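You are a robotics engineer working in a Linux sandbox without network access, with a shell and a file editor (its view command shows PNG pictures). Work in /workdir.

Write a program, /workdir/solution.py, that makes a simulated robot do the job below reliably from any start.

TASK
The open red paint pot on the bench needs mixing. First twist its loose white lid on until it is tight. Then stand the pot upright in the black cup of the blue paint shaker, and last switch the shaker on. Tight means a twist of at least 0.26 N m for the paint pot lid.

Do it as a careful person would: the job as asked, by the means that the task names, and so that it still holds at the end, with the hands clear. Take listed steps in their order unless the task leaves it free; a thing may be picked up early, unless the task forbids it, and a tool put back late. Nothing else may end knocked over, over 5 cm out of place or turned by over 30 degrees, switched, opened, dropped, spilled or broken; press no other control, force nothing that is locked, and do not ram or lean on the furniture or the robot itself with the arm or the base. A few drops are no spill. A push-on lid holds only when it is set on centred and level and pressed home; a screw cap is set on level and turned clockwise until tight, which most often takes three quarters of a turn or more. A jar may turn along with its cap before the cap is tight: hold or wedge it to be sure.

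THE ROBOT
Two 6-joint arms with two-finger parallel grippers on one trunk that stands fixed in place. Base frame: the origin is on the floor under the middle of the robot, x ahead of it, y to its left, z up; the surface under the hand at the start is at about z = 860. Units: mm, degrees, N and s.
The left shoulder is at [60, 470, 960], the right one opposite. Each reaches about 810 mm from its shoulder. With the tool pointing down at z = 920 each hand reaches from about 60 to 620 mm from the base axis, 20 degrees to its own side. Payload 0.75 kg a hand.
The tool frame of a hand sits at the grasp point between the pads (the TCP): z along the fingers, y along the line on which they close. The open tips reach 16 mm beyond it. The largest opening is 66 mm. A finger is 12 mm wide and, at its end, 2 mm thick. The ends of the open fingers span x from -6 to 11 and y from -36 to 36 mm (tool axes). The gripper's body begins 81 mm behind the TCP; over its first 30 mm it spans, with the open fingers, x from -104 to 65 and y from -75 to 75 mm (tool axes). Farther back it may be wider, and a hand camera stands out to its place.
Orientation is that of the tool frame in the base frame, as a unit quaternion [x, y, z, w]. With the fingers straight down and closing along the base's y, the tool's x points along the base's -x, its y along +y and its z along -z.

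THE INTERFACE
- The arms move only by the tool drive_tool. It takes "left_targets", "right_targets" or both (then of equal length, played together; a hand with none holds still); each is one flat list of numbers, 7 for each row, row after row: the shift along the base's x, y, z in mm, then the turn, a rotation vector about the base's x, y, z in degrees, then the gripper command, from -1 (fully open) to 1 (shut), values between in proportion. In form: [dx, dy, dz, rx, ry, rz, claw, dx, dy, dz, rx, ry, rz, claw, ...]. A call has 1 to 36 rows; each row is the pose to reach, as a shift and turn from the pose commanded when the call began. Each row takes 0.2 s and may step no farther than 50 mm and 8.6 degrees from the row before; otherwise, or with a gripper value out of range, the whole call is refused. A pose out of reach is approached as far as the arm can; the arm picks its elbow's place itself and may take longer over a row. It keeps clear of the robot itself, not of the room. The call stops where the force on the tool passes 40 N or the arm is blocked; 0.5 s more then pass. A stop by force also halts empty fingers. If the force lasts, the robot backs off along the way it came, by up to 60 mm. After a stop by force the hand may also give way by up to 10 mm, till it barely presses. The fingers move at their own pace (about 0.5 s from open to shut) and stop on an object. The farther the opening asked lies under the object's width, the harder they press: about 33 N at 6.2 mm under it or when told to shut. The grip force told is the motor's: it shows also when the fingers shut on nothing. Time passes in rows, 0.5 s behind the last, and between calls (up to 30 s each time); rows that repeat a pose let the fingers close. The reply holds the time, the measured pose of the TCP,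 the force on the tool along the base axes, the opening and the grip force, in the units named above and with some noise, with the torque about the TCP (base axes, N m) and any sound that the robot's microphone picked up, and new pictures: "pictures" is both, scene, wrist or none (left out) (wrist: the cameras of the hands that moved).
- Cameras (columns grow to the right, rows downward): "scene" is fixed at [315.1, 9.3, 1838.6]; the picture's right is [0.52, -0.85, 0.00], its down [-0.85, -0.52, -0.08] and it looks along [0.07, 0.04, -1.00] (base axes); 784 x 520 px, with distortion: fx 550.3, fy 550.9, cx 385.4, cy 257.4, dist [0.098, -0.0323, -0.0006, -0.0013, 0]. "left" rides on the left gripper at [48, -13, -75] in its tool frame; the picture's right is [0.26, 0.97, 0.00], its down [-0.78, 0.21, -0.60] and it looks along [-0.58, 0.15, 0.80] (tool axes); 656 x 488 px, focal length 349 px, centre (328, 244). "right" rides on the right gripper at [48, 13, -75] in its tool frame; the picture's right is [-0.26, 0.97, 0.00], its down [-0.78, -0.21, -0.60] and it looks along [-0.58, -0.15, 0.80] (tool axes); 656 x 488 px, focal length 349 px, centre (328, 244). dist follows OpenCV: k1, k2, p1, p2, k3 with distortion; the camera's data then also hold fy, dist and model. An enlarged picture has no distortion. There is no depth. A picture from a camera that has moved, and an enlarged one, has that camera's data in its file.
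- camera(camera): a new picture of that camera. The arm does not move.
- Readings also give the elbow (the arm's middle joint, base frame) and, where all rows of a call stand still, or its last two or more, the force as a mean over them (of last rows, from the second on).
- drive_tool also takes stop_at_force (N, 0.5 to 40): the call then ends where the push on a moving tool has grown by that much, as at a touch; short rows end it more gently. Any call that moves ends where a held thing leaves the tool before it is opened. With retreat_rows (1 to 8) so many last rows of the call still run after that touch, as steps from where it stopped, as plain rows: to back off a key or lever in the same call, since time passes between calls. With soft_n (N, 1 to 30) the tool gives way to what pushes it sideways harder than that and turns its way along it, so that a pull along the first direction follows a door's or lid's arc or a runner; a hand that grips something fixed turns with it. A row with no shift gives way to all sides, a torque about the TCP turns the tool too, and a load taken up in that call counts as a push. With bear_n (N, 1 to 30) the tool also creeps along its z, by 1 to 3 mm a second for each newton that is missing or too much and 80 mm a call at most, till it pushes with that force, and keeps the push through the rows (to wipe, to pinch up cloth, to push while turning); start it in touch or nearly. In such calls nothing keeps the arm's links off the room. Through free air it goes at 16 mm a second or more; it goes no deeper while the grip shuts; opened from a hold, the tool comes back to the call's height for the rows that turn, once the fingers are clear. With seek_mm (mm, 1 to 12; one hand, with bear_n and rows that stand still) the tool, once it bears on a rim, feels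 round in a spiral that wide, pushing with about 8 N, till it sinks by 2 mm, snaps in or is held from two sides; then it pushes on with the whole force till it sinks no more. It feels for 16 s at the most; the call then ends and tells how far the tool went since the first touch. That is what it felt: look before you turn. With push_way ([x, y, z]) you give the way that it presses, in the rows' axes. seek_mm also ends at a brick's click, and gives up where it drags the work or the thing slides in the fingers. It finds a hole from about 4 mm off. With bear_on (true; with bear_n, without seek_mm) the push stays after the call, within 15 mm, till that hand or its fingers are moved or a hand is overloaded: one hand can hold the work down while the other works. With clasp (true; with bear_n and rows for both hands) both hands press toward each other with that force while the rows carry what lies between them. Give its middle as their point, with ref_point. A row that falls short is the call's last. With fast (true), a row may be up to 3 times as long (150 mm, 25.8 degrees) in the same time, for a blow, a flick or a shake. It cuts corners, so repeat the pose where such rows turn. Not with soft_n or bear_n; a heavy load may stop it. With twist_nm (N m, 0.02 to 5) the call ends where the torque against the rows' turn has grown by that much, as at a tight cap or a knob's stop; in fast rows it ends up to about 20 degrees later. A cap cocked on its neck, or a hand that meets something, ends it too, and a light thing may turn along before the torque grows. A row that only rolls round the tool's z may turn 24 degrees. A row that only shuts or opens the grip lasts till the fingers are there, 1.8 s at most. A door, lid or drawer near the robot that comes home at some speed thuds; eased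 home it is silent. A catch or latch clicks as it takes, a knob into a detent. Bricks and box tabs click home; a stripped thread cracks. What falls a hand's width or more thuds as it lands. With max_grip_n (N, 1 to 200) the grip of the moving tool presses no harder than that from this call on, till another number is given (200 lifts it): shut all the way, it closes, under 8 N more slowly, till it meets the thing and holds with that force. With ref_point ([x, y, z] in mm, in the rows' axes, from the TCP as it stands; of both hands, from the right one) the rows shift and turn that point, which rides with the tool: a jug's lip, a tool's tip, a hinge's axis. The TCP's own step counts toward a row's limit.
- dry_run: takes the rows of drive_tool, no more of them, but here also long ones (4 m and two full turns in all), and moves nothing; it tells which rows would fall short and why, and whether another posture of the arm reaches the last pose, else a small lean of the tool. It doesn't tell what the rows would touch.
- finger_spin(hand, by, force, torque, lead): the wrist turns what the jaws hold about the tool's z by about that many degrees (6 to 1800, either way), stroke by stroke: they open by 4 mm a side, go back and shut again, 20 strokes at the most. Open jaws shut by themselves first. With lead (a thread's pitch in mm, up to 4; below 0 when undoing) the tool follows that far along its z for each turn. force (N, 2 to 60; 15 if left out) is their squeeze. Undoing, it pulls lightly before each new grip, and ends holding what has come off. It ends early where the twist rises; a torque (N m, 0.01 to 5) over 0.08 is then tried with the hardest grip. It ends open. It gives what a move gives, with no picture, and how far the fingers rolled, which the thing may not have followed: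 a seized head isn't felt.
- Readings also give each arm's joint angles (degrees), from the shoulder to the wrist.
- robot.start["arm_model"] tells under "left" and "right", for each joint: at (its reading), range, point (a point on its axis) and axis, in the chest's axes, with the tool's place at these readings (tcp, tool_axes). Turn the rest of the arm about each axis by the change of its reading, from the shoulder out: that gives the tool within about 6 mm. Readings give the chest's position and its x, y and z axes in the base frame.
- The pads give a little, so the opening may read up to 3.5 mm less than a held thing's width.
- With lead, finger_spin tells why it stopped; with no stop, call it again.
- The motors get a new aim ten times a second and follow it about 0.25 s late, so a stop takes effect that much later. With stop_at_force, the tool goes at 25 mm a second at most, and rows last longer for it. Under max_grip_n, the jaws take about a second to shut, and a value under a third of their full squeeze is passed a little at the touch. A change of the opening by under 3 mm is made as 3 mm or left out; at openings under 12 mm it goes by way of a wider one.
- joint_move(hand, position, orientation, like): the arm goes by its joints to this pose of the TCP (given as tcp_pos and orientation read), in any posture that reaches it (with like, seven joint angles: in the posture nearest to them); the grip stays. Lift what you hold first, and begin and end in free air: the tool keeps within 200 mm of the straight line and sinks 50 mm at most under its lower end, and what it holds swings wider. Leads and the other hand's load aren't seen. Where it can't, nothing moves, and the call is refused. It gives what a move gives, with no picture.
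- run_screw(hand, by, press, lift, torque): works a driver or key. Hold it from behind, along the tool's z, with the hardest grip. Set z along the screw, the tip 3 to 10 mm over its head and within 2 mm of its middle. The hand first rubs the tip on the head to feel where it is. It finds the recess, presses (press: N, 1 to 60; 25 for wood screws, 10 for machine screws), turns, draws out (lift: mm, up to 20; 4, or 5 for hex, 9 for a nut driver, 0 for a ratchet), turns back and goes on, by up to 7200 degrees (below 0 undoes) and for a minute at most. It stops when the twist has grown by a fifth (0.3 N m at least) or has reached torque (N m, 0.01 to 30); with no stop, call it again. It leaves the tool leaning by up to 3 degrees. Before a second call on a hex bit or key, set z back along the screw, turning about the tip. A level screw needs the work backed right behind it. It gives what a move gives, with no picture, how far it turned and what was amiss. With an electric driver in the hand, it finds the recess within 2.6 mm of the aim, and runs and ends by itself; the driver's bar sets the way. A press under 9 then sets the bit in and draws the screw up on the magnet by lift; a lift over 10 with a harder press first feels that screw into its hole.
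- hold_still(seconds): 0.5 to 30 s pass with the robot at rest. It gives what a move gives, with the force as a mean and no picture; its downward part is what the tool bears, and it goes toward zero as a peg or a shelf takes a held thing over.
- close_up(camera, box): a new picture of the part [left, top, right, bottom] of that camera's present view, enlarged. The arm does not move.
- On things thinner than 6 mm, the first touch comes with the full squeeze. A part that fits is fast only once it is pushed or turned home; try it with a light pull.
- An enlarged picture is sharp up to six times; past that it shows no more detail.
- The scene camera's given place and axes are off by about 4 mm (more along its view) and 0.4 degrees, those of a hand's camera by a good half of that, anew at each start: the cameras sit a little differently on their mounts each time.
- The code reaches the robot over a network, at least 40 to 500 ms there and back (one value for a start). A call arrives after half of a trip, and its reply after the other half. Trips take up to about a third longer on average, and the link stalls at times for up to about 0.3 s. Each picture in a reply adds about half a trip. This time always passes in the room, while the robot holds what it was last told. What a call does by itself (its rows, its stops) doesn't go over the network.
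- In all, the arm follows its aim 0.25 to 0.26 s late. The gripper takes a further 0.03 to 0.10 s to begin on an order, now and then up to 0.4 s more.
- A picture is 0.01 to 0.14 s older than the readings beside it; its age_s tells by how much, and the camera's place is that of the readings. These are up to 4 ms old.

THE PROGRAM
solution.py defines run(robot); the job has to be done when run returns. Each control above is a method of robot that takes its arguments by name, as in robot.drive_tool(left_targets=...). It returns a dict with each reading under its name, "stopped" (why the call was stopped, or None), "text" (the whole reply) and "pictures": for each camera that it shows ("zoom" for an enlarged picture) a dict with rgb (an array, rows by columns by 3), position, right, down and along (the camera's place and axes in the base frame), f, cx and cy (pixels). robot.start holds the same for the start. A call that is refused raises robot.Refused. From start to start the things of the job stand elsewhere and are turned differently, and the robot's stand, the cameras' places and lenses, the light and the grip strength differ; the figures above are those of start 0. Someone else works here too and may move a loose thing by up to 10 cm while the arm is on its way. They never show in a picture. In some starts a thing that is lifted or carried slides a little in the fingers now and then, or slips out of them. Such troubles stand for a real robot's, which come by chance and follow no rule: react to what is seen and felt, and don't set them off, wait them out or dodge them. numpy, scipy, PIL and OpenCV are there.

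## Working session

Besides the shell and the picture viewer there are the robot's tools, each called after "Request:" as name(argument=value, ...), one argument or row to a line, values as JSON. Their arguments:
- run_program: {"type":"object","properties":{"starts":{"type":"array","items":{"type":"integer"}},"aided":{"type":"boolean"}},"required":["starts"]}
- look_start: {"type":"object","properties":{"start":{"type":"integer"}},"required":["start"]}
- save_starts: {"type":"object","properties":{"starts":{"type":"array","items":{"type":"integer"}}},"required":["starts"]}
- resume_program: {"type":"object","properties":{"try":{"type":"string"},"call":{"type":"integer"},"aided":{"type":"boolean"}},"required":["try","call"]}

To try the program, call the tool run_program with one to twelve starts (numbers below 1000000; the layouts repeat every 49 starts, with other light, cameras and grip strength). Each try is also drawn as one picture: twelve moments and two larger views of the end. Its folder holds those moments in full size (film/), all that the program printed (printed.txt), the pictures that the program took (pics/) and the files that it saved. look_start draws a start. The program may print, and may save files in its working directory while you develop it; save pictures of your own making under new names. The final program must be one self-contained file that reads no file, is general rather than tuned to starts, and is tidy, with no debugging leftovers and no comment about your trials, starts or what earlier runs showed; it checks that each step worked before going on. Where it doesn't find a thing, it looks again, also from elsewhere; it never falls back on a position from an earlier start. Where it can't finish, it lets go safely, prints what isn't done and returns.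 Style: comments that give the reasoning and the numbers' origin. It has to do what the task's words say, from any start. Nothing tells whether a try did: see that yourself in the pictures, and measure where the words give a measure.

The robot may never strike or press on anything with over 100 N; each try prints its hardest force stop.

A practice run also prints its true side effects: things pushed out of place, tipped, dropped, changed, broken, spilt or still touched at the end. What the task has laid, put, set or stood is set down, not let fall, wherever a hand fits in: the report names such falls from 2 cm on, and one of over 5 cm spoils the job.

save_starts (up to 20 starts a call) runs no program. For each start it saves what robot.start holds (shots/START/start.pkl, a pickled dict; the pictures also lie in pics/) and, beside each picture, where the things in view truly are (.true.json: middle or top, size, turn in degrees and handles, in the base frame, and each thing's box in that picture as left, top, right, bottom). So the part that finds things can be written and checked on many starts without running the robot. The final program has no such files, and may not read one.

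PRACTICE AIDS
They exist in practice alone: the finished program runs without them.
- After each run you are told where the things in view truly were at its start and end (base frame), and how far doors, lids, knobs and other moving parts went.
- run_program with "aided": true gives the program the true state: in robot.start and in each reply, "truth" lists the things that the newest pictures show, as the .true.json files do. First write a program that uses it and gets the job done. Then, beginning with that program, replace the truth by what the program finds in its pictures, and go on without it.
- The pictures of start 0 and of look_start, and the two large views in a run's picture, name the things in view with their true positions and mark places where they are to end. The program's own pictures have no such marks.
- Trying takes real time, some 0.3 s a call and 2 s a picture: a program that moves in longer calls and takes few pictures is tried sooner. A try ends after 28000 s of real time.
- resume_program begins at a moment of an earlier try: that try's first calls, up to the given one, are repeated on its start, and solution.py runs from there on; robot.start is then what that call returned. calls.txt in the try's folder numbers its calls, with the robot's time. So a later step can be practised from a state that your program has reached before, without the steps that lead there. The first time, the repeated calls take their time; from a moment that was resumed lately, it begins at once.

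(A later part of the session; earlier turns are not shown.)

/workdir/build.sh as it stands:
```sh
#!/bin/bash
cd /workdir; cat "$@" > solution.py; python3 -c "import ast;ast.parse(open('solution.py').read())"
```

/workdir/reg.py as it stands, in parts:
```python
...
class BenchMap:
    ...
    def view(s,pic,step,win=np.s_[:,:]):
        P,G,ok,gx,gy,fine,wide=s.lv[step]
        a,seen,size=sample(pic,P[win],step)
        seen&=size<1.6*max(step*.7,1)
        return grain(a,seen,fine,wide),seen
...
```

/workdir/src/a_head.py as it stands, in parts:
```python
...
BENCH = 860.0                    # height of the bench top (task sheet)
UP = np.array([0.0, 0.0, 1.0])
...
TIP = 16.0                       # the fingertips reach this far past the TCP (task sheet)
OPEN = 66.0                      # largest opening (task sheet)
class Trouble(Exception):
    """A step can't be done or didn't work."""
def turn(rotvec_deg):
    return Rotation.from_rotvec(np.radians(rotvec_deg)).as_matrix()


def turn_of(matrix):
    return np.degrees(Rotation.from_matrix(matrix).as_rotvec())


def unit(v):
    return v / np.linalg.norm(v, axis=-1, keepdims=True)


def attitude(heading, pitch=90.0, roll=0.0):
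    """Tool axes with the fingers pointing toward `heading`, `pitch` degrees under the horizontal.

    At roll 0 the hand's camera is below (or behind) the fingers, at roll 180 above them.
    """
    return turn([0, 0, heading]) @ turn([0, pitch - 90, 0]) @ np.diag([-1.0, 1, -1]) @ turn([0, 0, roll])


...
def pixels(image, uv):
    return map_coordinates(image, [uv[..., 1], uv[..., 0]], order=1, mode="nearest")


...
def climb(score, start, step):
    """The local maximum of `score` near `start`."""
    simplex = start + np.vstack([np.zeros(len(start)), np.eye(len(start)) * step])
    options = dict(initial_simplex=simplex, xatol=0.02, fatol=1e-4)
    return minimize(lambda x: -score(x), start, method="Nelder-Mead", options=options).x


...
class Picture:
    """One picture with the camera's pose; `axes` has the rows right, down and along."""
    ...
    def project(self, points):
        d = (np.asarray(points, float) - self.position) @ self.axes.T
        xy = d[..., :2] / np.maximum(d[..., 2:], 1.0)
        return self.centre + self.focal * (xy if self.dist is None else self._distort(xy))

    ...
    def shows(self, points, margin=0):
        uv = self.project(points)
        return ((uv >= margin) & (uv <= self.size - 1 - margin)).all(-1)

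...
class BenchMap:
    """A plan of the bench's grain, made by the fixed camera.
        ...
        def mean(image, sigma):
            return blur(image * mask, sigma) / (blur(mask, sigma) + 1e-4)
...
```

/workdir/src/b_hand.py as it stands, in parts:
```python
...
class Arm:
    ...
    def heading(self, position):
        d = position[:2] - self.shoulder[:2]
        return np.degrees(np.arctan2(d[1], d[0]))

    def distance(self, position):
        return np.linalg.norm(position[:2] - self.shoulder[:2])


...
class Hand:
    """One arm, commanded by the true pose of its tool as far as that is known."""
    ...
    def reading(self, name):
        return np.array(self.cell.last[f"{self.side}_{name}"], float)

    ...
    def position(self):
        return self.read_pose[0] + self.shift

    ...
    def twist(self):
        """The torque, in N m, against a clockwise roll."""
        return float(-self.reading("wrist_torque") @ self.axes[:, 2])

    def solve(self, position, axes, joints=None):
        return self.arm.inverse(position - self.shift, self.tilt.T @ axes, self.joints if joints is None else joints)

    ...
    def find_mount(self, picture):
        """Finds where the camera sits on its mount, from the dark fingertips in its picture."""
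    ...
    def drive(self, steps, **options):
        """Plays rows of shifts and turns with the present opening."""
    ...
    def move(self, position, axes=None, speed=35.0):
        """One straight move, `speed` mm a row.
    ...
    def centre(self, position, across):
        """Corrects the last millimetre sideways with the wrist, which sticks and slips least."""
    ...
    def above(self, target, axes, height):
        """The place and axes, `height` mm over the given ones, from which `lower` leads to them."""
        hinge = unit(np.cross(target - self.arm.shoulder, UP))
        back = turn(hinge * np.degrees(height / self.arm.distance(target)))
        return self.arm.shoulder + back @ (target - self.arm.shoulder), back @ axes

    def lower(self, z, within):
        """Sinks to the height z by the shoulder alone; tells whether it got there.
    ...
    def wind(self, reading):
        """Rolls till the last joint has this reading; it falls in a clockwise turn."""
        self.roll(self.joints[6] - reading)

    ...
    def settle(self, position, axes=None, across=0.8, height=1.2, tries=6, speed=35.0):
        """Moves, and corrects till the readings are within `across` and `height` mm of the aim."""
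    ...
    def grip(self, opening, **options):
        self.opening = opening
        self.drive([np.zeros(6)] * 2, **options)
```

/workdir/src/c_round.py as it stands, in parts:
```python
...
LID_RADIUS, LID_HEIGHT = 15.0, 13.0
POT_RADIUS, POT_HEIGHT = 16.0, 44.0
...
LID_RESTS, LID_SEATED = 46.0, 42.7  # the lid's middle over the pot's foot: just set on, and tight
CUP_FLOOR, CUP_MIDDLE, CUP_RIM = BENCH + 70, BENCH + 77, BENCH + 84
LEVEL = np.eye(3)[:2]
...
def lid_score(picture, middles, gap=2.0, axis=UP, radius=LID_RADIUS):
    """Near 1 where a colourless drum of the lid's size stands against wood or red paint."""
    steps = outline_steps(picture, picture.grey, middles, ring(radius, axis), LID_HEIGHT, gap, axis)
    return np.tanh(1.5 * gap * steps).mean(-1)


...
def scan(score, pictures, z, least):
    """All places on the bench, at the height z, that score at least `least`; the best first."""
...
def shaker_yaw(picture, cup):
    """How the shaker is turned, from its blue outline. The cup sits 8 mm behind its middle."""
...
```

```bash
cd /workdir && cat > src/d_cell.py <<'E'


# --------------------------------------------------------------------------------------------
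# The workplace
# --------------------------------------------------------------------------------------------

class Cell:
    """The two hands and the fixed camera."""

    def __init__(self, robot):
        self.robot, self.last = robot, robot.start
        self.clicks = 0
        self.scene = Picture(robot.start["pictures"]["scene"])
        self.left, self.right = Hand(self, "left"), Hand(self, "right")
        for hand in (self.left, self.right):
            hand.find_mount(Picture(robot.start["pictures"][hand.side]))
        self.views, self.map = [], None

    def call(self, name, **arguments):
        try:
            reply = getattr(self.robot, name)(**arguments)
        except self.robot.Refused as refusal:
            raise Trouble(f"{name} was refused: {refusal}") from refusal
        if "left_tcp_pos" in reply:
            self.last = reply
        self.clicks += "click" in reply["text"]
        return reply

    def close_up(self, point, half_width):
        half = half_width * self.scene.focal[0] / np.linalg.norm(self.scene.position - point) * np.array([1, 0.8])
        middle = self.scene.project(point)
        box = np.clip([middle - half, middle + half], 0, self.scene.size).ravel()
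        return Picture(self.call("close_up", camera="scene", box=[int(edge) for edge in box])["pictures"]["zoom"])

    def survey(self):
        """Six close-ups, of about half a millimetre a pixel, that cover the work area."""
        self.views = [self.close_up(np.array([x, y, BENCH]), 210) for x in (370, 600) for y in (-100, 120, 340)]
        self.map = self.map or BenchMap(self.views)

    def clutter(self, points):
        """1 where no close-up shows bare wood under a point, else 0."""
        below = points * [1, 1, 0] + BENCH * UP
        bare = [view.shows(below) * pixels(view.wood.astype(np.float32), view.project(below)) for view in self.views]
        return 1 - np.max(bare, axis=0)
E
cat > src/e_job.py <<'E'


# --------------------------------------------------------------------------------------------
# The job
# --------------------------------------------------------------------------------------------

PARK = np.array([250.0, 470, 1160])      # the left hand, out of the fixed camera's way; mirrored for the right
REST = np.array([280.0, -200, 1100])     # the right hand waiting, clear of the left one and the spray booth
# Where the two hands meet on the pot (the lid's middle): the lowest place where the right
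# gripper, which reaches 104 mm below its fingers when level, clears the things on the bench.
MEETING = np.array([340.0, 140, 1077])
FROM_RIGHT = attitude(80, 0, 180)
TRAVEL = 1000.0                          # at this height a held pot's foot clears the 70 mm figures
LID_OPENING = 46.0                       # 8 mm of room on each side of the lid
# The wrist's reading includes its friction, which is measured and taken off. The aim lies well
# over the 0.26 N m that the task asks for, and under the 0.4 N m at which the pads slip.
TWIST_AIM, TWIST_ENOUGH = 0.33, 0.28
PADDLE = np.array([-84.0, -28, -51.5])   # the switch's paddle at TOUCH, from the cup, in the shaker's axes


class Job:
    """The left hand handles the lid and the switch; the right holds the pot against the twist."""

    def __init__(self, robot):
        self.cell = Cell(robot)
        self.left, self.right = self.cell.left, self.cell.right
        self.seat = self.up = None       # the held lid's middle and axis, in the left tool's frame
        self.radius = LID_RADIUS         # the lid's radius as the left camera sees it
        self.home = None                 # where the held thing was taken from (the lid's middle)
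        self.cup = self.yaw = None
        self.tight = False

    # ---- looking

    def survey(self):
        left = self.left
        if left.position[2] < TRAVEL:
            left.move(left.position + (TRAVEL - left.position[2]) * UP)
        if self.cell.map:
            left.wind(0)
        left.move(PARK, attitude(0))
        if not self.cell.map:
            self.right.move(PARK * [1, -1, 1], attitude(0))
        self.cell.survey()

    def open_pot(self):
        return next(iter(scan(mouth_score, self.cell.views, BENCH + POT_HEIGHT, 0.7)), None)

    def find_lid(self, height):
        """The loose lid, or the one on the red pot, by the height of its middle.

        From above, the lids of the other pots look the same. The hand's camera tells them apart.
        """
        left = self.left
        left.opening = LID_OPENING
        for guess in sorted(scan(lid_score, self.cell.views, BENCH + height, 0.6), key=left.arm.distance):
            axes = attitude(left.arm.heading(guess))
            short = max(0, left.arm.distance(guess) - 500)      # an upright hand reaches 560 mm up here
            left.move(np.append(guess[:2], TRAVEL) + short * axes[:, 0], axes)
            picture = left.look()
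            place, score = fit(lid_score, picture, guess, 10)
            if score > 0.75 and (height < LID_HEIGHT or red_share(picture, place) > 0.15):
                return place
        raise Trouble("the lid isn't to be seen where it was expected")

    def find_shaker(self):
        cups = scan(cup_score, self.cell.views, CUP_MIDDLE, 0.6)
        if not cups:
            raise Trouble("the shaker's cup isn't to be seen")
        picture = self.cell.close_up(cups[0], 130)
        self.yaw = shaker_yaw(picture, cups[0])
        self.cup = fit(cup_score, picture, cups[0], 3, yaw=self.yaw)[0]

    def see_lid(self):
        """Measures the lid between the left fingers afresh, as it may slide. Gives the picture."""
        left = self.left
        if left.opening == 0 and not left.holding:
            raise Trouble("the lid slipped out of the fingers")
        picture = left.look()
        middle, score = fit(lid_score, picture, self.lid, 5, left.axes.T, axis=left.axes @ self.up, radius=self.radius)
        if score < 0.4:
            raise Trouble("the lid isn't between the fingers")
        self.seat = left.axes.T @ (middle - left.position)
        return picture

    @property
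    def lid(self):
        return self.left.position + self.left.axes @ self.seat

    # ---- the left hand with the lid

    def lean_for(self, *places):
        """How far the fingers must lean outward to work at these places."""
        beyond = max(self.left.arm.distance(place) for place in places) - 545    # upright, the arm ends at 587
        if beyond > 130:
            raise Trouble("the lid or the pot is out of reach")
        return 0.0 if beyond < 0 else min(12 + 0.3 * beyond, 30)      # past 30 the camera gets too low

    def carry(self, lid, axes, **options):
        self.left.move(lid - axes @ self.seat, axes, **options)

    def grasp(self):
        self.left.grip(0)
        if not 26 < self.left.width < 32:
            raise Trouble("the fingers didn't close on the lid")

    def pick(self, place, lean):
        """Takes a level lid by its side, with the fingers turned away from whatever stands near."""
        left = self.left
        # The tips end level with the lid's lower edge; leaning pads meet it farther along x.
        sine = np.sin(np.radians(lean))
        seat = np.array([10 * sine, 0, 10 + 4 * sine])
        hull = np.array([[x, side * (LID_OPENING / 2 + 2 + 0.6 * back + room), TIP - back]
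                         for x in (-12, -4, 4, 12) for side in (-1, 1) for back in range(0, 60, 6) for room in (0, 5)])

        def crowding(offset):
            axes = attitude(left.arm.heading(place) + offset, 90 - lean)
            return self.cell.clutter(place + (hull - seat) @ axes.T).mean() + abs(offset) / 2000
        offset = min(np.arange(-90, 91, 10) * (0.4 if lean else 1), key=crowding)
        axes = attitude(left.arm.heading(place) + offset, 90 - lean)
        self.seat, self.up = seat, axes.T @ UP
        for height in (65, 25):
            left.settle(place + height * UP - axes @ seat, axes, across=2, height=3)
            place, score = fit(lid_score, left.look(), place, 8)
            if score < 0.7:
                raise Trouble("the lid has been moved")
        left.settle(place - axes @ seat, axes, height=0.8, speed=8)
        self.grasp()
        self.home = place
        # Blur and shading shift an edge a little. While the lid's height is still known, learn
        # its seeming radius, from which its distance is told later.
        picture = left.look()
        place = fit(lid_score, picture, place, 4)[0]
        *shift, self.radius = climb(lambda x: lid_score(picture, place + x[:2] @ LEVEL, 1.0, radius=x[2]),
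                                    np.array([0, 0, LID_RADIUS]), 0.3)
        self.seat = left.axes.T @ (place + shift @ LEVEL - left.position)

    def lift(self, z, speed=20.0):
        self.left.move(self.left.position + (z - self.lid[2]) * UP, speed=speed)

    def level_axes(self, heading):
        """The left tool's axes at this heading that keep the held lid level."""
        return attitude(heading, 90 - self.lean)

    def set_lid_on(self, mouth, lean):
        """Sets the lid on the pot and starts it on its thread; tells whether the pot came along."""
        left = self.left
        # Upright, the wrist starts where it has 160 degrees to go and the gripper's long side
        # sweeps round on the robot's side. Leaning, the whole hand swings about the pot.
        axes = attitude(left.arm.heading(mouth) + (35 if lean else -15), 90 - lean)
        self.carry(mouth + 51 * UP - 12 * axes[:, 0], axes)      # from here the camera sees past the lid
        mouth, score = fit(mouth_score, self.see_lid(), mouth, 12)
        if score < 0.6:
            return None
        target = mouth + (LID_RESTS - POT_HEIGHT) * UP
        start, tipped = left.above(target, axes, 10)
        left.settle(start - tipped @ self.seat, tipped, across=1.2, height=2, speed=15)
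        self.see_lid()
        left.centre(start - left.axes @ self.seat, 0.45)         # the neck takes the lid within 1.5 mm
        seated = left.lower(left.position[2] + target[2] - self.lid[2], 1.2)
        if seated:
            self.home = target
            if lean:
                for _ in range(5):
                    axes = turn([0, 0, -14]) @ axes
                    self.carry(target - 0.5 * UP, axes)
            else:
                left.roll(150, step=12)
        self.lift(target[2] + 20, speed=6)
        self.lift(target[2] + 60)
        left_behind = fit(mouth_score, self.see_lid(), mouth, 8)[1] > 0.6
        if left_behind:
            self.home = self.lid_home
        return not left_behind

    def cap(self, mouth):
        """Ends with the pot hanging from its lid in the left hand."""
        place = self.find_lid(LID_HEIGHT / 2)
        lean = self.lean_for(place, mouth)
        self.pick(place, lean)
        self.lid_home = self.home
        self.lift(TRAVEL - 40)
        for _ in range(3):
            done = self.set_lid_on(mouth, lean)
            if done:
                return
            if done is None:
                self.survey()
                mouth = self.open_pot()
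                if mouth is None or self.lean_for(mouth) > lean:
                    break
            else:
                self.left.wind(0)
        raise Trouble("the lid didn't go on the pot")

    # ---- both hands

    def ready_right(self):
        """Brings the right hand level, into the posture from which it reaches the meeting place."""
        right = self.right
        if right.axes[2, 2] < -0.5:
            self.cell.call("joint_move", hand="right", position=REST.tolist(), like=[22, -21, 0, 144, 108, 64, 53],
                           orientation=Rotation.from_matrix(FROM_RIGHT).as_quat().tolist())
            right.aim = FROM_RIGHT

    def to_meeting(self):
        left = self.left
        if self.lid[2] < TRAVEL:
            self.lift(TRAVEL)
        if left.axes[2, 2] < -0.99:
            left.wind(0)
        # Turn about the vertical only, and stand the pot upright again.
        side = left.axes[:, 1]
        axes = turn([0, 0, (55 - np.degrees(np.arctan2(side[1], side[0])) + 90) % 180 - 90]) @ left.axes
        axes = turn(np.degrees(np.cross(axes @ self.up, UP))) @ axes
        self.carry(MEETING, axes)
        picture = self.see_lid()
        if red_share(picture, self.lid) < 0.05:
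            raise Trouble("the pot isn't under the lid")

    def hold_body(self):
        """The right hand takes the pot low on its body, well under the left one's fingers."""
        right = self.right
        grasp = self.lid - 32 * UP - 4 * FROM_RIGHT[:, 2]
        right.opening = OPEN
        for back in (110, 55):
            right.move(grasp - back * FROM_RIGHT[:, 2], FROM_RIGHT)
            right.look()
        right.settle(grasp - 55 * FROM_RIGHT[:, 2], FROM_RIGHT, across=1.5, height=2)
        right.settle(grasp, FROM_RIGHT, across=1, height=1.5, speed=15)
        right.grip(0)
        if not 28 < right.width < 34:
            raise Trouble("the right hand didn't get the pot")

    def release_body(self):
        right = self.right
        right.grip(OPEN)
        right.move(right.position - 80 * FROM_RIGHT[:, 2], speed=20)
        right.move(REST, FROM_RIGHT)

    def regrip(self, axes, wrist, seat):
        """While the right hand holds the pot, the left takes the lid anew with these axes."""
        left = self.left
        if not self.right.holding:
            raise Trouble("the pot slipped out of the right hand")
        left.grip(LID_OPENING)
        self.see_lid()
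        lid = self.lid
        left.move(left.position + 25 * UP, speed=15)
        if axes[2, 2] < -0.99:
            left.move(lid + 35 * UP, turn(np.degrees(np.cross(left.axes[:, 2], -UP))) @ left.axes)
        left.wind(wrist)
        left.move(lid + 15 * UP - axes @ seat, axes)
        self.seat, self.up = left.axes.T @ (lid - left.position), left.axes.T @ UP
        self.see_lid()
        left.settle(self.lid - axes @ seat, axes, across=0.7, speed=10)
        self.seat, self.up = seat, left.axes.T @ UP

    def tighten(self):
        """Turns the lid till it resists hard, and does so again at once under a fresh grip.

        A wrist that has drifted off the lid's axis also meets resistance; a fresh grip ends that.
        """
        left = self.left
        for _ in range(6):
            self.regrip(attitude(100), 150, np.array([0, 0, 10.5]))
            twists = []
            for _ in range(3):
                left.roll(2, rest=2)
                twists.append(left.twist)
            friction = np.clip(np.mean(twists), 0.02, 0.1)
            self.grasp()
            start, twists = left.joints[6], [0.0]
            while left.joints[6] > -160 and twists[-1] < TWIST_AIM and left.width > 26.5:
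                # Once it seats, the twist grows by 0.02 N m a degree.
                left.roll(12 if twists[-1] < 0.13 and start - left.joints[6] > 12 else 4, rest=3)
                twists.append(left.twist - friction)
                if len(twists) > 4 and min(twists[-4:]) > TWIST_ENOUGH - 0.05 and twists[-1] < twists[-4] + 0.03:
                    break                # no longer rising: the pads slip, or the hand is off the axis
            if max(twists[:6]) > TWIST_ENOUGH:
                self.tight = True
                return
        raise Trouble("the lid didn't get tight")

    # ---- the shaker

    def slant(self, place):
        """Nearly level fingers reach the cup; 12 degrees off the arm's line the wrist is in range."""
        return attitude(self.left.arm.heading(place) + 12, 30, 180)

    def stand_in_cup(self):
        left = self.left
        for _ in range(3):
            axes = self.slant(self.cup)
            level = turn(np.degrees(np.cross(axes @ self.up, UP))) @ axes
            floor = np.append(self.cup[:2], CUP_FLOOR)
            # From 100 mm short of it, the whole cup shows beyond the lid.
            self.carry(floor + (LID_SEATED + 45) * UP - 100 * unit(axes[:, 2] * [1, 1, 0]), level)
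            cup, score = fit(cup_score, self.see_lid(), self.cup, 6, yaw=self.yaw)
            if score < 0.5:
                self.carry(MEETING, level)
                self.cell.survey()
                self.find_shaker()
                continue
            start, tipped = left.above(floor, level, 26)
            foot = self.seat - LID_SEATED * self.up
            left.move(start + 10 * UP - tipped @ foot, tipped)
            left.settle(start - tipped @ foot, tipped, across=1.5, height=3)
            picture = self.see_lid()
            seen, score = fit(foot_score, picture, self.lid - LID_SEATED * left.axes @ self.up, 4, axis=left.axes @ self.up)
            foot = self.seat - LID_SEATED * self.up
            left.centre(start - left.axes @ foot, 0.6)
            # The cup starts the motor if it is pressed down, so stop just over its floor.
            over = left.position[2] - (left.position + left.axes @ foot)[2]
            if left.lower(CUP_RIM - 5 + over, 1.5) and left.lower(CUP_FLOOR + 2.5 + over, 1.5):
                left.grip(50)
                left.move(left.position - 60 * left.axes[:, 2], speed=15)
                if not self.in_cup(left.look()):
                    raise Trouble("the pot doesn't stand in the cup")
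                return
            self.lift(CUP_RIM + LID_SEATED + 25, speed=8)
        raise Trouble("the pot didn't go into the cup")

    def in_cup(self, picture):
        """Whether a lid shows where that of a pot standing in the cup would be."""
        expected = np.append(self.cup[:2], CUP_FLOOR + LID_SEATED)
        return fit(lid_score, picture, expected, 5)[1] > 0.45

    def pot_into_cup(self):
        self.survey()
        if self.cup is not None and self.tight and self.in_cup(self.cell.close_up(self.cup, 130)):
            return
        self.find_shaker()
        self.ready_right()
        mouth = self.open_pot()
        if mouth is not None:
            self.cap(mouth)
        else:
            place = self.find_lid(LID_SEATED + 1.5)
            self.pick(place, self.lean_for(place))
        self.to_meeting()
        self.hold_body()
        self.tighten()
        self.regrip(attitude(-35, 30, 180), -140, np.array([2.0, 0, 7]))
        self.grasp()
        self.release_body()
        self.stand_in_cup()

    def switch_on(self):
        """Pinches the paddle by its sides and lifts it from TOUCH to RUN."""
        left = self.left
        frame = turn([0, 0, self.yaw])
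        paddle = self.cup + frame @ PADDLE
        # The steepest fingers that reach with the elbow still bent keep the camera over the pots.
        for pitch in range(66, 45, -3):
            along = attitude(left.arm.heading(paddle) + 15, pitch)[:, 2]
            across = unit(frame[:, 1] - along * (along @ frame[:, 1]))
            axes = np.stack([np.cross(across, along), across, along], 1)
            grasp = paddle - axes @ [4, 0, 10]
            joints, miss = left.solve(grasp, axes, np.array([45.0, 45, 0, 60, 0, 50, 45]))
            if miss < 1 and joints[3] > 42:
                break
        left.opening = 34
        left.move(np.append(grasp[:2] - 90 * unit(along[:2]), TRAVEL + 20))
        left.wind(joints[6])
        left.move(left.position, axes)
        for back in (70, 25):
            left.settle(grasp - back * along, axes, across=2, height=3)
            left.look()
        left.settle(grasp, axes, across=1, height=1.5, speed=10)
        left.grip(0, max_grip_n=10)
        pinched, clicks, start = 7 < left.width < 17, self.cell.clicks, left.position[2]
        # The paddle's whole travel is 15 mm, but the stretched arm gives by 2 mm a newton.
        for _ in range(8):
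            if not pinched or self.cell.clicks > clicks or left.position[2] > start + 14:
                break
            left.drive([np.append(share * 6 * UP, np.zeros(3)) for share in (0.5, 1, 1)])
        left.grip(34, max_grip_n=200)
        left.move(left.position - 60 * along, speed=15)
        self.survey()
        if not self.running():
            raise Trouble("the shaker doesn't run")

    def running(self):
        return True

    # ---- when a step fails

    def free_hands(self):
        """Sets down whatever is held, where it was taken from, and opens both hands."""
        left, right = self.left, self.right
        if left.holding and left.axes[2, 0] > 0.5:       # a slanted hand can't get down to the bench
            if not right.holding:
                self.to_meeting()
                self.hold_body()
        if right.holding:
            self.regrip(attitude(-35), 15, np.array([0, 0, 10.5]))
            self.grasp()
        if right.position[1] > REST[1] + 50 and self.cell.map:
            self.release_body()
        if left.holding:
            self.lift(max(self.lid[2], TRAVEL - 30))
            self.carry(np.append(self.home[:2], self.lid[2]), left.axes)
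            self.carry(self.home + 12 * UP, left.axes, speed=20)
            left.lower(left.position[2] + self.home[2] - self.lid[2], 2)
        left.grip(LID_OPENING, max_grip_n=200)

    def persist(self, step, tries):
        for remaining in reversed(range(tries)):
            try:
                return step()
            except Trouble as trouble:
                print(f"Trouble: {trouble}.")
                self.free_hands()
                if not remaining:
                    raise


def run(robot):
    job = Job(robot)
    undone = "the pot isn't in the shaker and the shaker isn't on"
    try:
        job.persist(job.pot_into_cup, 6)
        undone = "the shaker isn't on"
        job.persist(job.switch_on, 3)
        print("Done: the lid is tight, the pot stands in the cup and the shaker runs.")
    except Trouble as trouble:
        print(f"Not done: {'' if job.tight else 'the lid is not tight, '}{undone} ({trouble}).")
E
cat > src/z_debug.py <<'E'


# ---- development tracing
import pickle,functools
np.set_printoptions(precision=1,suppress=True,linewidth=170)
_n=[0]; _job=[None]
_call=Cell.call
def call(self,name,**k):
    r=_call(self,name,**k); _n[0]+=1
    extra=[l for l in r['text'].split('\n') if not l.startswith(('left_','right_','chest','clock','left joints','right joints','stops so far')) and 'times; it has' not in l and l!='taken' and l.strip()]
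    if extra: print('  [%d %s]'%(_n[0],name),extra)
    if 'truth' in r and r.get('pictures') and name=='camera':
        print('        truth',[(t['name'][6:],t['centre'],t['yaw'],t['tilt']) for t in r['truth'] if t['name'] in('paint pot','paint pot lid') and np.hypot(*(np.array(t['centre'])-self.left.position)[:2])<35])
    return r
Cell.call=call
_fit=fit
def fit(score,picture,guess,reach,*a,**k):
    p,v=_fit(score,picture,guess,reach,*a,**k)
    if reach!=2: print('      fit',score.__name__,p,'d',p-guess,round(v,2))
    return p,v
_red=red_share
def red_share(*a):
    v=_red(*a); print('      red',round(v,2)); return v
_look=Hand.look
def look(self):
    p=_look(self); print('    look',_n[0],self.side,self.fresh,'at',self.position,'shift',self.shift,'tilt',turn_of(self.tilt),'w',self.width); return p
Hand.look=look
def trace(cls,name,after=None):
    f=getattr(cls,name)
    def g(self,*a,**k):
        n=_n[0]
        if after is None: print('>',name,n,'t=%.0f'%_job[0].cell.last['clock'] if _job[0] else '',*[x for x in a if np.size(x)<4])
        r=f(self,*a,**k)
        if after: 
            s=after(self,r,a,_n[0]-n)
            if s: print('    '+name,s)
        return r
    setattr(cls,name,g)
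for m in 'survey find_lid find_shaker pick set_lid_on to_meeting hold_body release_body regrip tighten stand_in_cup switch_on free_hands'.split(): trace(Job,m)
trace(Job,'see_lid',lambda s,r,a,n:'seat %s r %.2f'%(s.seat,s.radius))
trace(Job,'grasp',lambda s,r,a,n:'w %.1f F %.0f'%(s.left.width,s.left.reading('finger_force')))
trace(Hand,'settle',lambda s,r,a,n:'' if r else 'FAILED miss %s'%s.miss(a[0],a[1]))
trace(Hand,'centre',lambda s,r,a,n:'%s n=%d miss %s'%(r,n,a[0]-s.position))
trace(Hand,'lower',lambda s,r,a,n:'%s n=%d dz %.1f'%(r,n,s.position[2]-a[0]))
_roll=Hand.roll
def roll(self,angle,**k):
    _roll(self,angle,**k)
    if 0<angle<13: print('(%d %.2f)'%(self.joints[6],self.twist),end='')
Hand.roll=roll
_init=Job.__init__
def init(self,robot): _init(self,robot); _job[0]=self
Job.__init__=init
def running(self):
    print('cup',[(_fit(lid_score,self.cell.close_up(self.cup,90),np.append(self.cup[:2],CUP_FLOOR+LID_SEATED),8)) for _ in range(6)],self.cup); return True
Job.running=running
E
cat > b.sh <<'E'
#!/bin/bash
cd /workdir; ./build.sh src/a_head.py src/b_hand.py src/c_round.py src/d_cell.py src/e_job.py "$@"
E
chmod +x b.sh; ./b.sh src/z_debug.py
```

```text
(no output)
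```

Request:
run_program(
  starts=[0,3],
  aided=true,
)

```text
start 0: the program ran to its end; ended at 220 s after 163 calls; force stops 0; side effects: none; picture: runs/027_start0/film.png
truly, at the start (base frame, mm): paint pot middle [321.0, 74.0, 882.0], turned -69.0 degrees; paint shaker cup seat top [608.0, 30.0, 930.0], turned -90.0 degrees; paint shaker mode switch middle [530.0, 2.0, 887.0], turned to -0.0 degrees (shut 0.0, open 40.0); paint pot lid middle [332.0, -10.0, 903.0], turned -60.0 degrees; unpainted cat figure middle [350.0, -120.0, 892.0], turned -80.0 degrees; paint pot middle [332.0, -10.0, 882.0], turned -60.0 degrees; unpainted owl figure middle [380.0, 300.0, 894.0], turned -90.0 degrees; paint pot lid middle [397.0, 80.0, 903.0], turned -85.0 degrees; paint pot middle [397.0, 80.0, 882.0], turned -85.0 degrees; paint pot lid middle [450.0, 200.0, 866.0], turned 180.0 degrees; ultrasonic cleaner start key middle [546.0, 195.0, 902.0], slid to -0.0 (shut 0.0, open 3.0); plinth middle [370.0, 450.0, 871.0], turned -90.0 degrees; paint shaker cup middle [608.0, 30.0, 933.0], slid to -0.0 (shut 0.0, open 4.0); paint shaker middle [600.0, 30.0, 890.0], turned -90.0 degrees; cleaner tank middle [665.0, 250.0, 955.0], turned -180.0 degrees; ultrasonic cleaner middle [650.0, 250.0, 895.0], turned -90.0 degrees
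truly, at the end (base frame, mm): paint pot middle [608.0, 24.0, 952.0], turned -27.0 degrees; paint shaker cup seat top [608.0, 27.0, 930.0], turned -90.0 degrees; paint shaker mode switch middle [530.0, 1.0, 899.0], turned to 39.9 degrees (shut 0.0, open 40.0); unpainted cat figure middle [350.0, -120.0, 892.0], turned -80.0 degrees; paint pot lid middle [332.0, -10.0, 903.0], turned -60.0 degrees; bench drill power switch middle [535.0, 520.0, 1094.0], turned to -0.0 degrees (shut 0.0, open 40.0); bench drill feed lever middle [551.0, 464.0, 1182.0], turned to -0.0 degrees (shut 0.0, open 60.0); paint pot middle [332.0, -10.0, 882.0], turned -60.0 degrees; plinth middle [370.0, 450.0, 871.0], turned -90.0 degrees; plinth middle [370.0, 530.0, 871.0], turned -90.0 degrees; unpainted owl figure middle [380.0, 300.0, 894.0], turned -90.0 degrees; bench drill quill middle [580.0, 520.0, 1027.0], slid to 0.0 (shut 0.0, open 56.0); paint pot lid middle [397.0, 80.0, 903.0], turned -85.0 degrees; bench drill chuck middle [580.0, 520.0, 992.0], turned to -0.0 degrees (shut 0.0, open 360.0); filament spool middle [380.0, 685.0, 883.0], turned -40.0 degrees; paint pot middle [397.0, 80.0, 882.0], turned -85.0 degrees
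truly, parts that move: paint shaker mode switch turns from 0 (shut) to 40 (open) degrees: -0 at the start, -0 to 39.9 on the way, 39.9 at the end; ultrasonic cleaner start key slides from 0 (shut) to 3 (open) mm: -0 at the start, -0 to -0 on the way, -0 at the end; paint shaker cup slides from 0 (shut) to 4 (open) mm: -0 at the start, -0 to 0.1 on the way, 0.1 at the end; bench drill quill slides from 0 (shut) to 56 (open) mm: 0 at the start, 0 to 0 on the way, 0 at the end; bench drill chuck turns from 0 (shut) to 360 (open) degrees: -0 at the start, -0 to -0 on the way, -0 at the end; spray booth fan switch turns from 0 (shut) to 40 (open) degrees: -0 at the start, -0 to -0 on the way, -0 at the end; bench drill bit slides from 0 (shut) to 14 (open) mm: -0 at the start, -0 to -0 on the way, -0 at the end; spray booth turntable turns from 0 (shut) to 360 (open) degrees: 0 at the start, 0 to 0 on the way, 0 at the end
40 0.32)(137 0.40)> regrip 109 t=152 -140 [2. 0. 7.]
        truth [('pot', [339.0, 138.0, 1067.0], -36.0, 1), ('pot lid', [339.0, 138.0, 1088.0], -83.0, 1)]
    look 111 left True at [ 340.   137.  1098.2] shift [ 1.4 -4.6 -1.7] tilt [ 0.7 -2.4 -0.3] w 45.5
      fit lid_score [ 339.3  136.9 1086.5] d [-0.8 -0.  -1.1] 0.85
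    see_lid seat [ 0.1  0.8 11.6] r 14.71
        truth [('pot', [339.0, 138.0, 1067.0], -36.0, 1), ('pot lid', [339.0, 138.0, 1088.0], -83.0, 1)]
    look 116 left True at [ 326.4  135.7 1105. ] shift [-5.6 -9.9  2.6] tilt [ 0.6 -2.5 -2.2] w 45.5
      fit lid_score [ 339.   136.  1085.7] d [ 6.8  4.6 -5.2] 0.9
    see_lid seat [-11.8  -7.6  18.3] r 14.71
    grasp w 28.7 F 33
> release_body 119 t=167
> stand_in_cup 122 t=173
        truth [('pot', [515.0, 75.0, 987.0], -29.0, 1), ('pot lid', [515.0, 75.0, 1008.0], -76.0, 1)]
    look 124 left True at [ 508.7   77.1 1008.4] shift [ -8.  -12.1   1.4] tilt [ 1.1 -2.  -2.6] w 28.7
      fit lid_score [ 514.3   73.3 1006.5] d [-0.6 -0.5  0.1] 0.46
    see_lid seat [1.9 0.8 6.7] r 14.71
      fit cup_score [605.6  28.9 937. ] d [-0.9  0.4  0. ] 0.55
        truth [('pot', [608.0, 30.0, 979.0], -28.0, 2), ('pot lid', [608.0, 30.0, 1000.0], -75.0, 2)]
    look 127 left True at [ 599.8   32.3 1000.3] shift [ -8.9 -11.8   1.7] tilt [ 1.2 -2.4 -2.1] w 28.7
      fit lid_score [605.9  28.5 998.4] d [ 0.3 -0.  -0.5] 0.73
    see_lid seat [1.6 0.7 7.2] r 14.71
      fit foot_score [607.1  28.3 955.7] d [-0.3  0.4  0. ] 0.99
    centre True n=0 miss [-0.4  0.2  0.3]
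    lower True n=1 dz -2.5
    lower True n=1 dz -3.5
        truth []
    look 132 left True at [554.1  51.8 982.2] shift [ -8.6 -12.5   1.8] tilt [ 1.2 -2.1 -2.5] w 49.7
      fit lid_score [607.6  26.1 972.7] d [ 1.1 -2.4  0. ] 0.75
> switch_on 132 t=186
        truth []
    look 138 left True at [501.4  23.1 958.4] shift [-2.  -6.7  1.5] tilt [ 0.9 -2.5 -1.3] w 33.7
        truth []
    look 140 left True at [512.5   8.3 918.5] shift [-2.5 -6.9  1.4] tilt [ 0.8 -2.7 -1.6] w 33.7
  [146 drive_tool] ['heard: click']
> survey 148 t=211
cup [(array([606.7,  25. , 972.7]), 0.8705978393554688), (array([606.8,  28.5, 972.7]), 0.8928971290588379), (array([606.7,  26. , 972.7]), 0.8579408526420593), (array([606.6,  23. , 972.7]), 0.8572430610656738), (array([606.7,  27. , 972.7]), 0.8796378970146179), (array([606.7,  28.1, 972.7]), 0.8905381560325623)] [606.5  28.5 937. ]
Done: the lid is tight, the pot stands in the cup and the shaker runs.

start 3: the program ran to its end; ended at 293 s after 221 calls; force stops 0; side effects: none; picture: runs/027_start3/film.png
truly, at the start (base frame, mm): paint pot middle [412.0, 218.0, 882.0], turned -71.0 degrees; paint shaker cup seat top [658.0, 80.0, 930.0], turned -90.0 degrees; paint shaker mode switch middle [580.0, 52.0, 887.0], turned to -0.0 degrees (shut 0.0, open 40.0); unpainted cat figure middle [400.0, -70.0, 892.0], turned -80.0 degrees; paint pot lid middle [415.0, 107.0, 903.0], turned -60.0 degrees; unpainted owl figure middle [430.0, 350.0, 894.0], turned -90.0 degrees; paint pot middle [415.0, 107.0, 882.0], turned -60.0 degrees; paint pot lid middle [480.0, 197.0, 903.0], turned -85.0 degrees; paint pot middle [480.0, 197.0, 882.0], turned -85.0 degrees; paint pot lid middle [500.0, 250.0, 866.0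], turned 180.0 degrees; plinth middle [420.0, 500.0, 871.0], turned -90.0 degrees; ultrasonic cleaner start key middle [596.0, 245.0, 902.0], slid to -0.0 (shut 0.0, open 3.0); plinth middle [420.0, 580.0, 871.0], turned -90.0 degrees; paint shaker cup middle [658.0, 80.0, 933.0], slid to -0.0 (shut 0.0, open 4.0); paint shaker middle [650.0, 80.0, 890.0], turned -90.0 degrees
truly, at the end (base frame, mm): paint pot middle [658.0, 83.0, 952.0], turned -32.0 degrees; paint shaker cup seat top [657.0, 80.0, 930.0], turned -91.0 degrees; paint shaker mode switch middle [578.0, 54.0, 899.0], turned to 39.9 degrees (shut 0.0, open 40.0); unpainted cat figure middle [400.0, -70.0, 892.0], turned -80.0 degrees; unpainted owl figure middle [430.0, 350.0, 894.0], turned -90.0 degrees; plinth middle [420.0, 500.0, 871.0], turned -90.0 degrees; bench drill feed lever middle [601.0, 514.0, 1182.0], turned to -0.0 degrees (shut 0.0, open 60.0); bench drill power switch middle [585.0, 570.0, 1094.0], turned to -0.0 degrees (shut 0.0, open 40.0); plinth middle [420.0, 580.0, 871.0], turned -90.0 degrees; paint pot lid middle [415.0, 107.0, 903.0], turned -60.0 degrees; spray booth turntable middle [610.0, -261.0, 880.0], turned to 0.0 degrees (shut 0.0, open 360.0); bench drill quill middle [630.0, 570.0, 1027.0], slid to 0.0 (shut 0.0, open 56.0); paint pot middle [415.0, 107.0, 882.0], turned -60.0 degrees; bench drill chuck middle [630.0, 570.0, 992.0], turned to -0.0 degrees (shut 0.0, open 360.0); filament spool middle [430.0, 735.0, 883.0], turned -40.0 degrees; paint pot lid middle [480.0, 197.0, 903.0], turned -85.0 degrees
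truly, parts that move: paint shaker mode switch turns from 0 (shut) to 40 (open) degrees: -0 at the start, -0 to 40 on the way, 39.9 at the end; ultrasonic cleaner start key slides from 0 (shut) to 3 (open) mm: -0 at the start, -0 to -0 on the way, -0 at the end; paint shaker cup slides from 0 (shut) to 4 (open) mm: -0 at the start, -0 to 0.3 on the way, -0 at the end; spray booth turntable turns from 0 (shut) to 360 (open) degrees: 0 at the start, 0 to 0 on the way, 0 at the end; figure bench second top drawer slides from 0 (shut) to 400 (open) mm: 0 at the start, 0 to 0 on the way, 0 at the end; spray booth fan switch turns from 0 (shut) to 40 (open) degrees: -0 at the start, -0 to -0 on the way, -0 at the end; paint shaker shaft slides from -3 (shut) to 3 (open) mm: 0 at the start, -3 to 2.8 on the way, -1.9 at the end; bench drill quill slides from 0 (shut) to 56 (open) mm: 0 at the start, 0 to 0 on the way, 0 at the end
2  146.4 1103.8] shift [-1.8  6.5 -1.2] tilt [-1.3  1.3 -0.3] w 46.0
      fit lid_score [ 341.4  141.1 1088.9] d [ 1.3 -3.9  1.3] 0.87
    see_lid seat [-7.8 -0.1 15.9] r 14.73
    grasp w 29.2 F 26
> release_body 155 t=216
> stand_in_cup 158 t=222
        truth [('pot', [563.0, 120.0, 993.0], -46.0, 0), ('pot lid', [563.0, 119.0, 1014.0], -34.0, 0)]
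    look 160 left True at [ 559.3  126.5 1014.1] shift [-1.   8.  -0.8] tilt [-1.5  0.9  0. ] w 29.2
      fit lid_score [ 565.2  124.3 1013.5] d [-0.7  0.3  1.1] 0.5
    see_lid seat [ 2.6 -0.   5.8] r 14.73
      fit cup_score [658.9  85.2 937. ] d [-0.4  0.1  0. ] 0.48
> find_shaker 167 t=228
      fit cup_score [659.3  85.1 937. ] d [0.  0.1 0. ] 0.98
        truth [('pot', [560.0, 117.0, 992.0], -46.0, 1), ('pot lid', [560.0, 117.0, 1013.0], -34.0, 1)]
    look 170 left True at [ 556.2  124.  1012.7] shift [-1.   8.1 -1.1] tilt [-1.6  0.8  0. ] w 29.1
      fit lid_score [ 562.   121.8 1012. ] d [-0.1  0.1  0. ] 0.54
    see_lid seat [ 2.6 -0.   5.7] r 14.73
      fit cup_score [658.5  85.4 937. ] d [-0.8  0.2  0. ] 0.56
        truth [('pot', [659.0, 81.0, 982.0], -46.0, 2), ('pot lid', [658.0, 81.0, 1003.0], -34.0, 2)]
    look 173 left True at [ 653.2   88.6 1002.6] shift [-1.   8.7  0.4] tilt [-1.5  0.4 -0. ] w 29.1
      fit lid_score [ 659.2   86.2 1001.6] d [ 0.2 -0.2 -0.6] 0.72
    see_lid seat [2.1 0.1 6.2] r 14.73
      fit foot_score [660.4  86.1 958.9] d [-0.4  0.8  0. ] 0.99
    centre True n=3 miss [ 0.4 -0.4  1.2]
    lower True n=1 dz 0.2
    lower True n=1 dz -3.0
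        truth []
    look 181 left True at [607.9 104.3 980.8] shift [-0.4  8.4  0.3] tilt [-1.7  0.6  0. ] w 50.1
      fit lid_score [659.2  85.2 972.7] d [-0.1  0.   0. ] 0.9
> switch_on 181 t=248
        truth []
    look 187 left True at [543.9  71.1 956. ] shift [0.1 5.9 1.1] tilt [-2.3  0.1 -0.4] w 34.0
        truth []
    look 192 left True at [562.8  65.2 917.4] shift [0.2 6.1 1.8] tilt [-2.3  0.2 -0.3] w 34.0
    settle FAILED miss [-1.8  1.4  0.6  0.3  0.5  0. ]
  [204 drive_tool] ['heard: click']
> survey 206 t=284
cup [(array([659.8,  92.3, 972.7]), 0.9448445439338684), (array([659.5,  89.8, 972.7]), 0.9267802238464355), (array([659.5,  85.6, 972.7]), 0.918423593044281), (array([659.5,  87.9, 972.7]), 0.9426717758178711), (array([659.8,  91.5, 972.7]), 0.9379592537879944), (array([659.5,  87.3, 972.7]), 0.9234927296638489)] [659.3  85.1 937. ]
Done: the lid is tight, the pot stands in the cup and the shaker runs.
```

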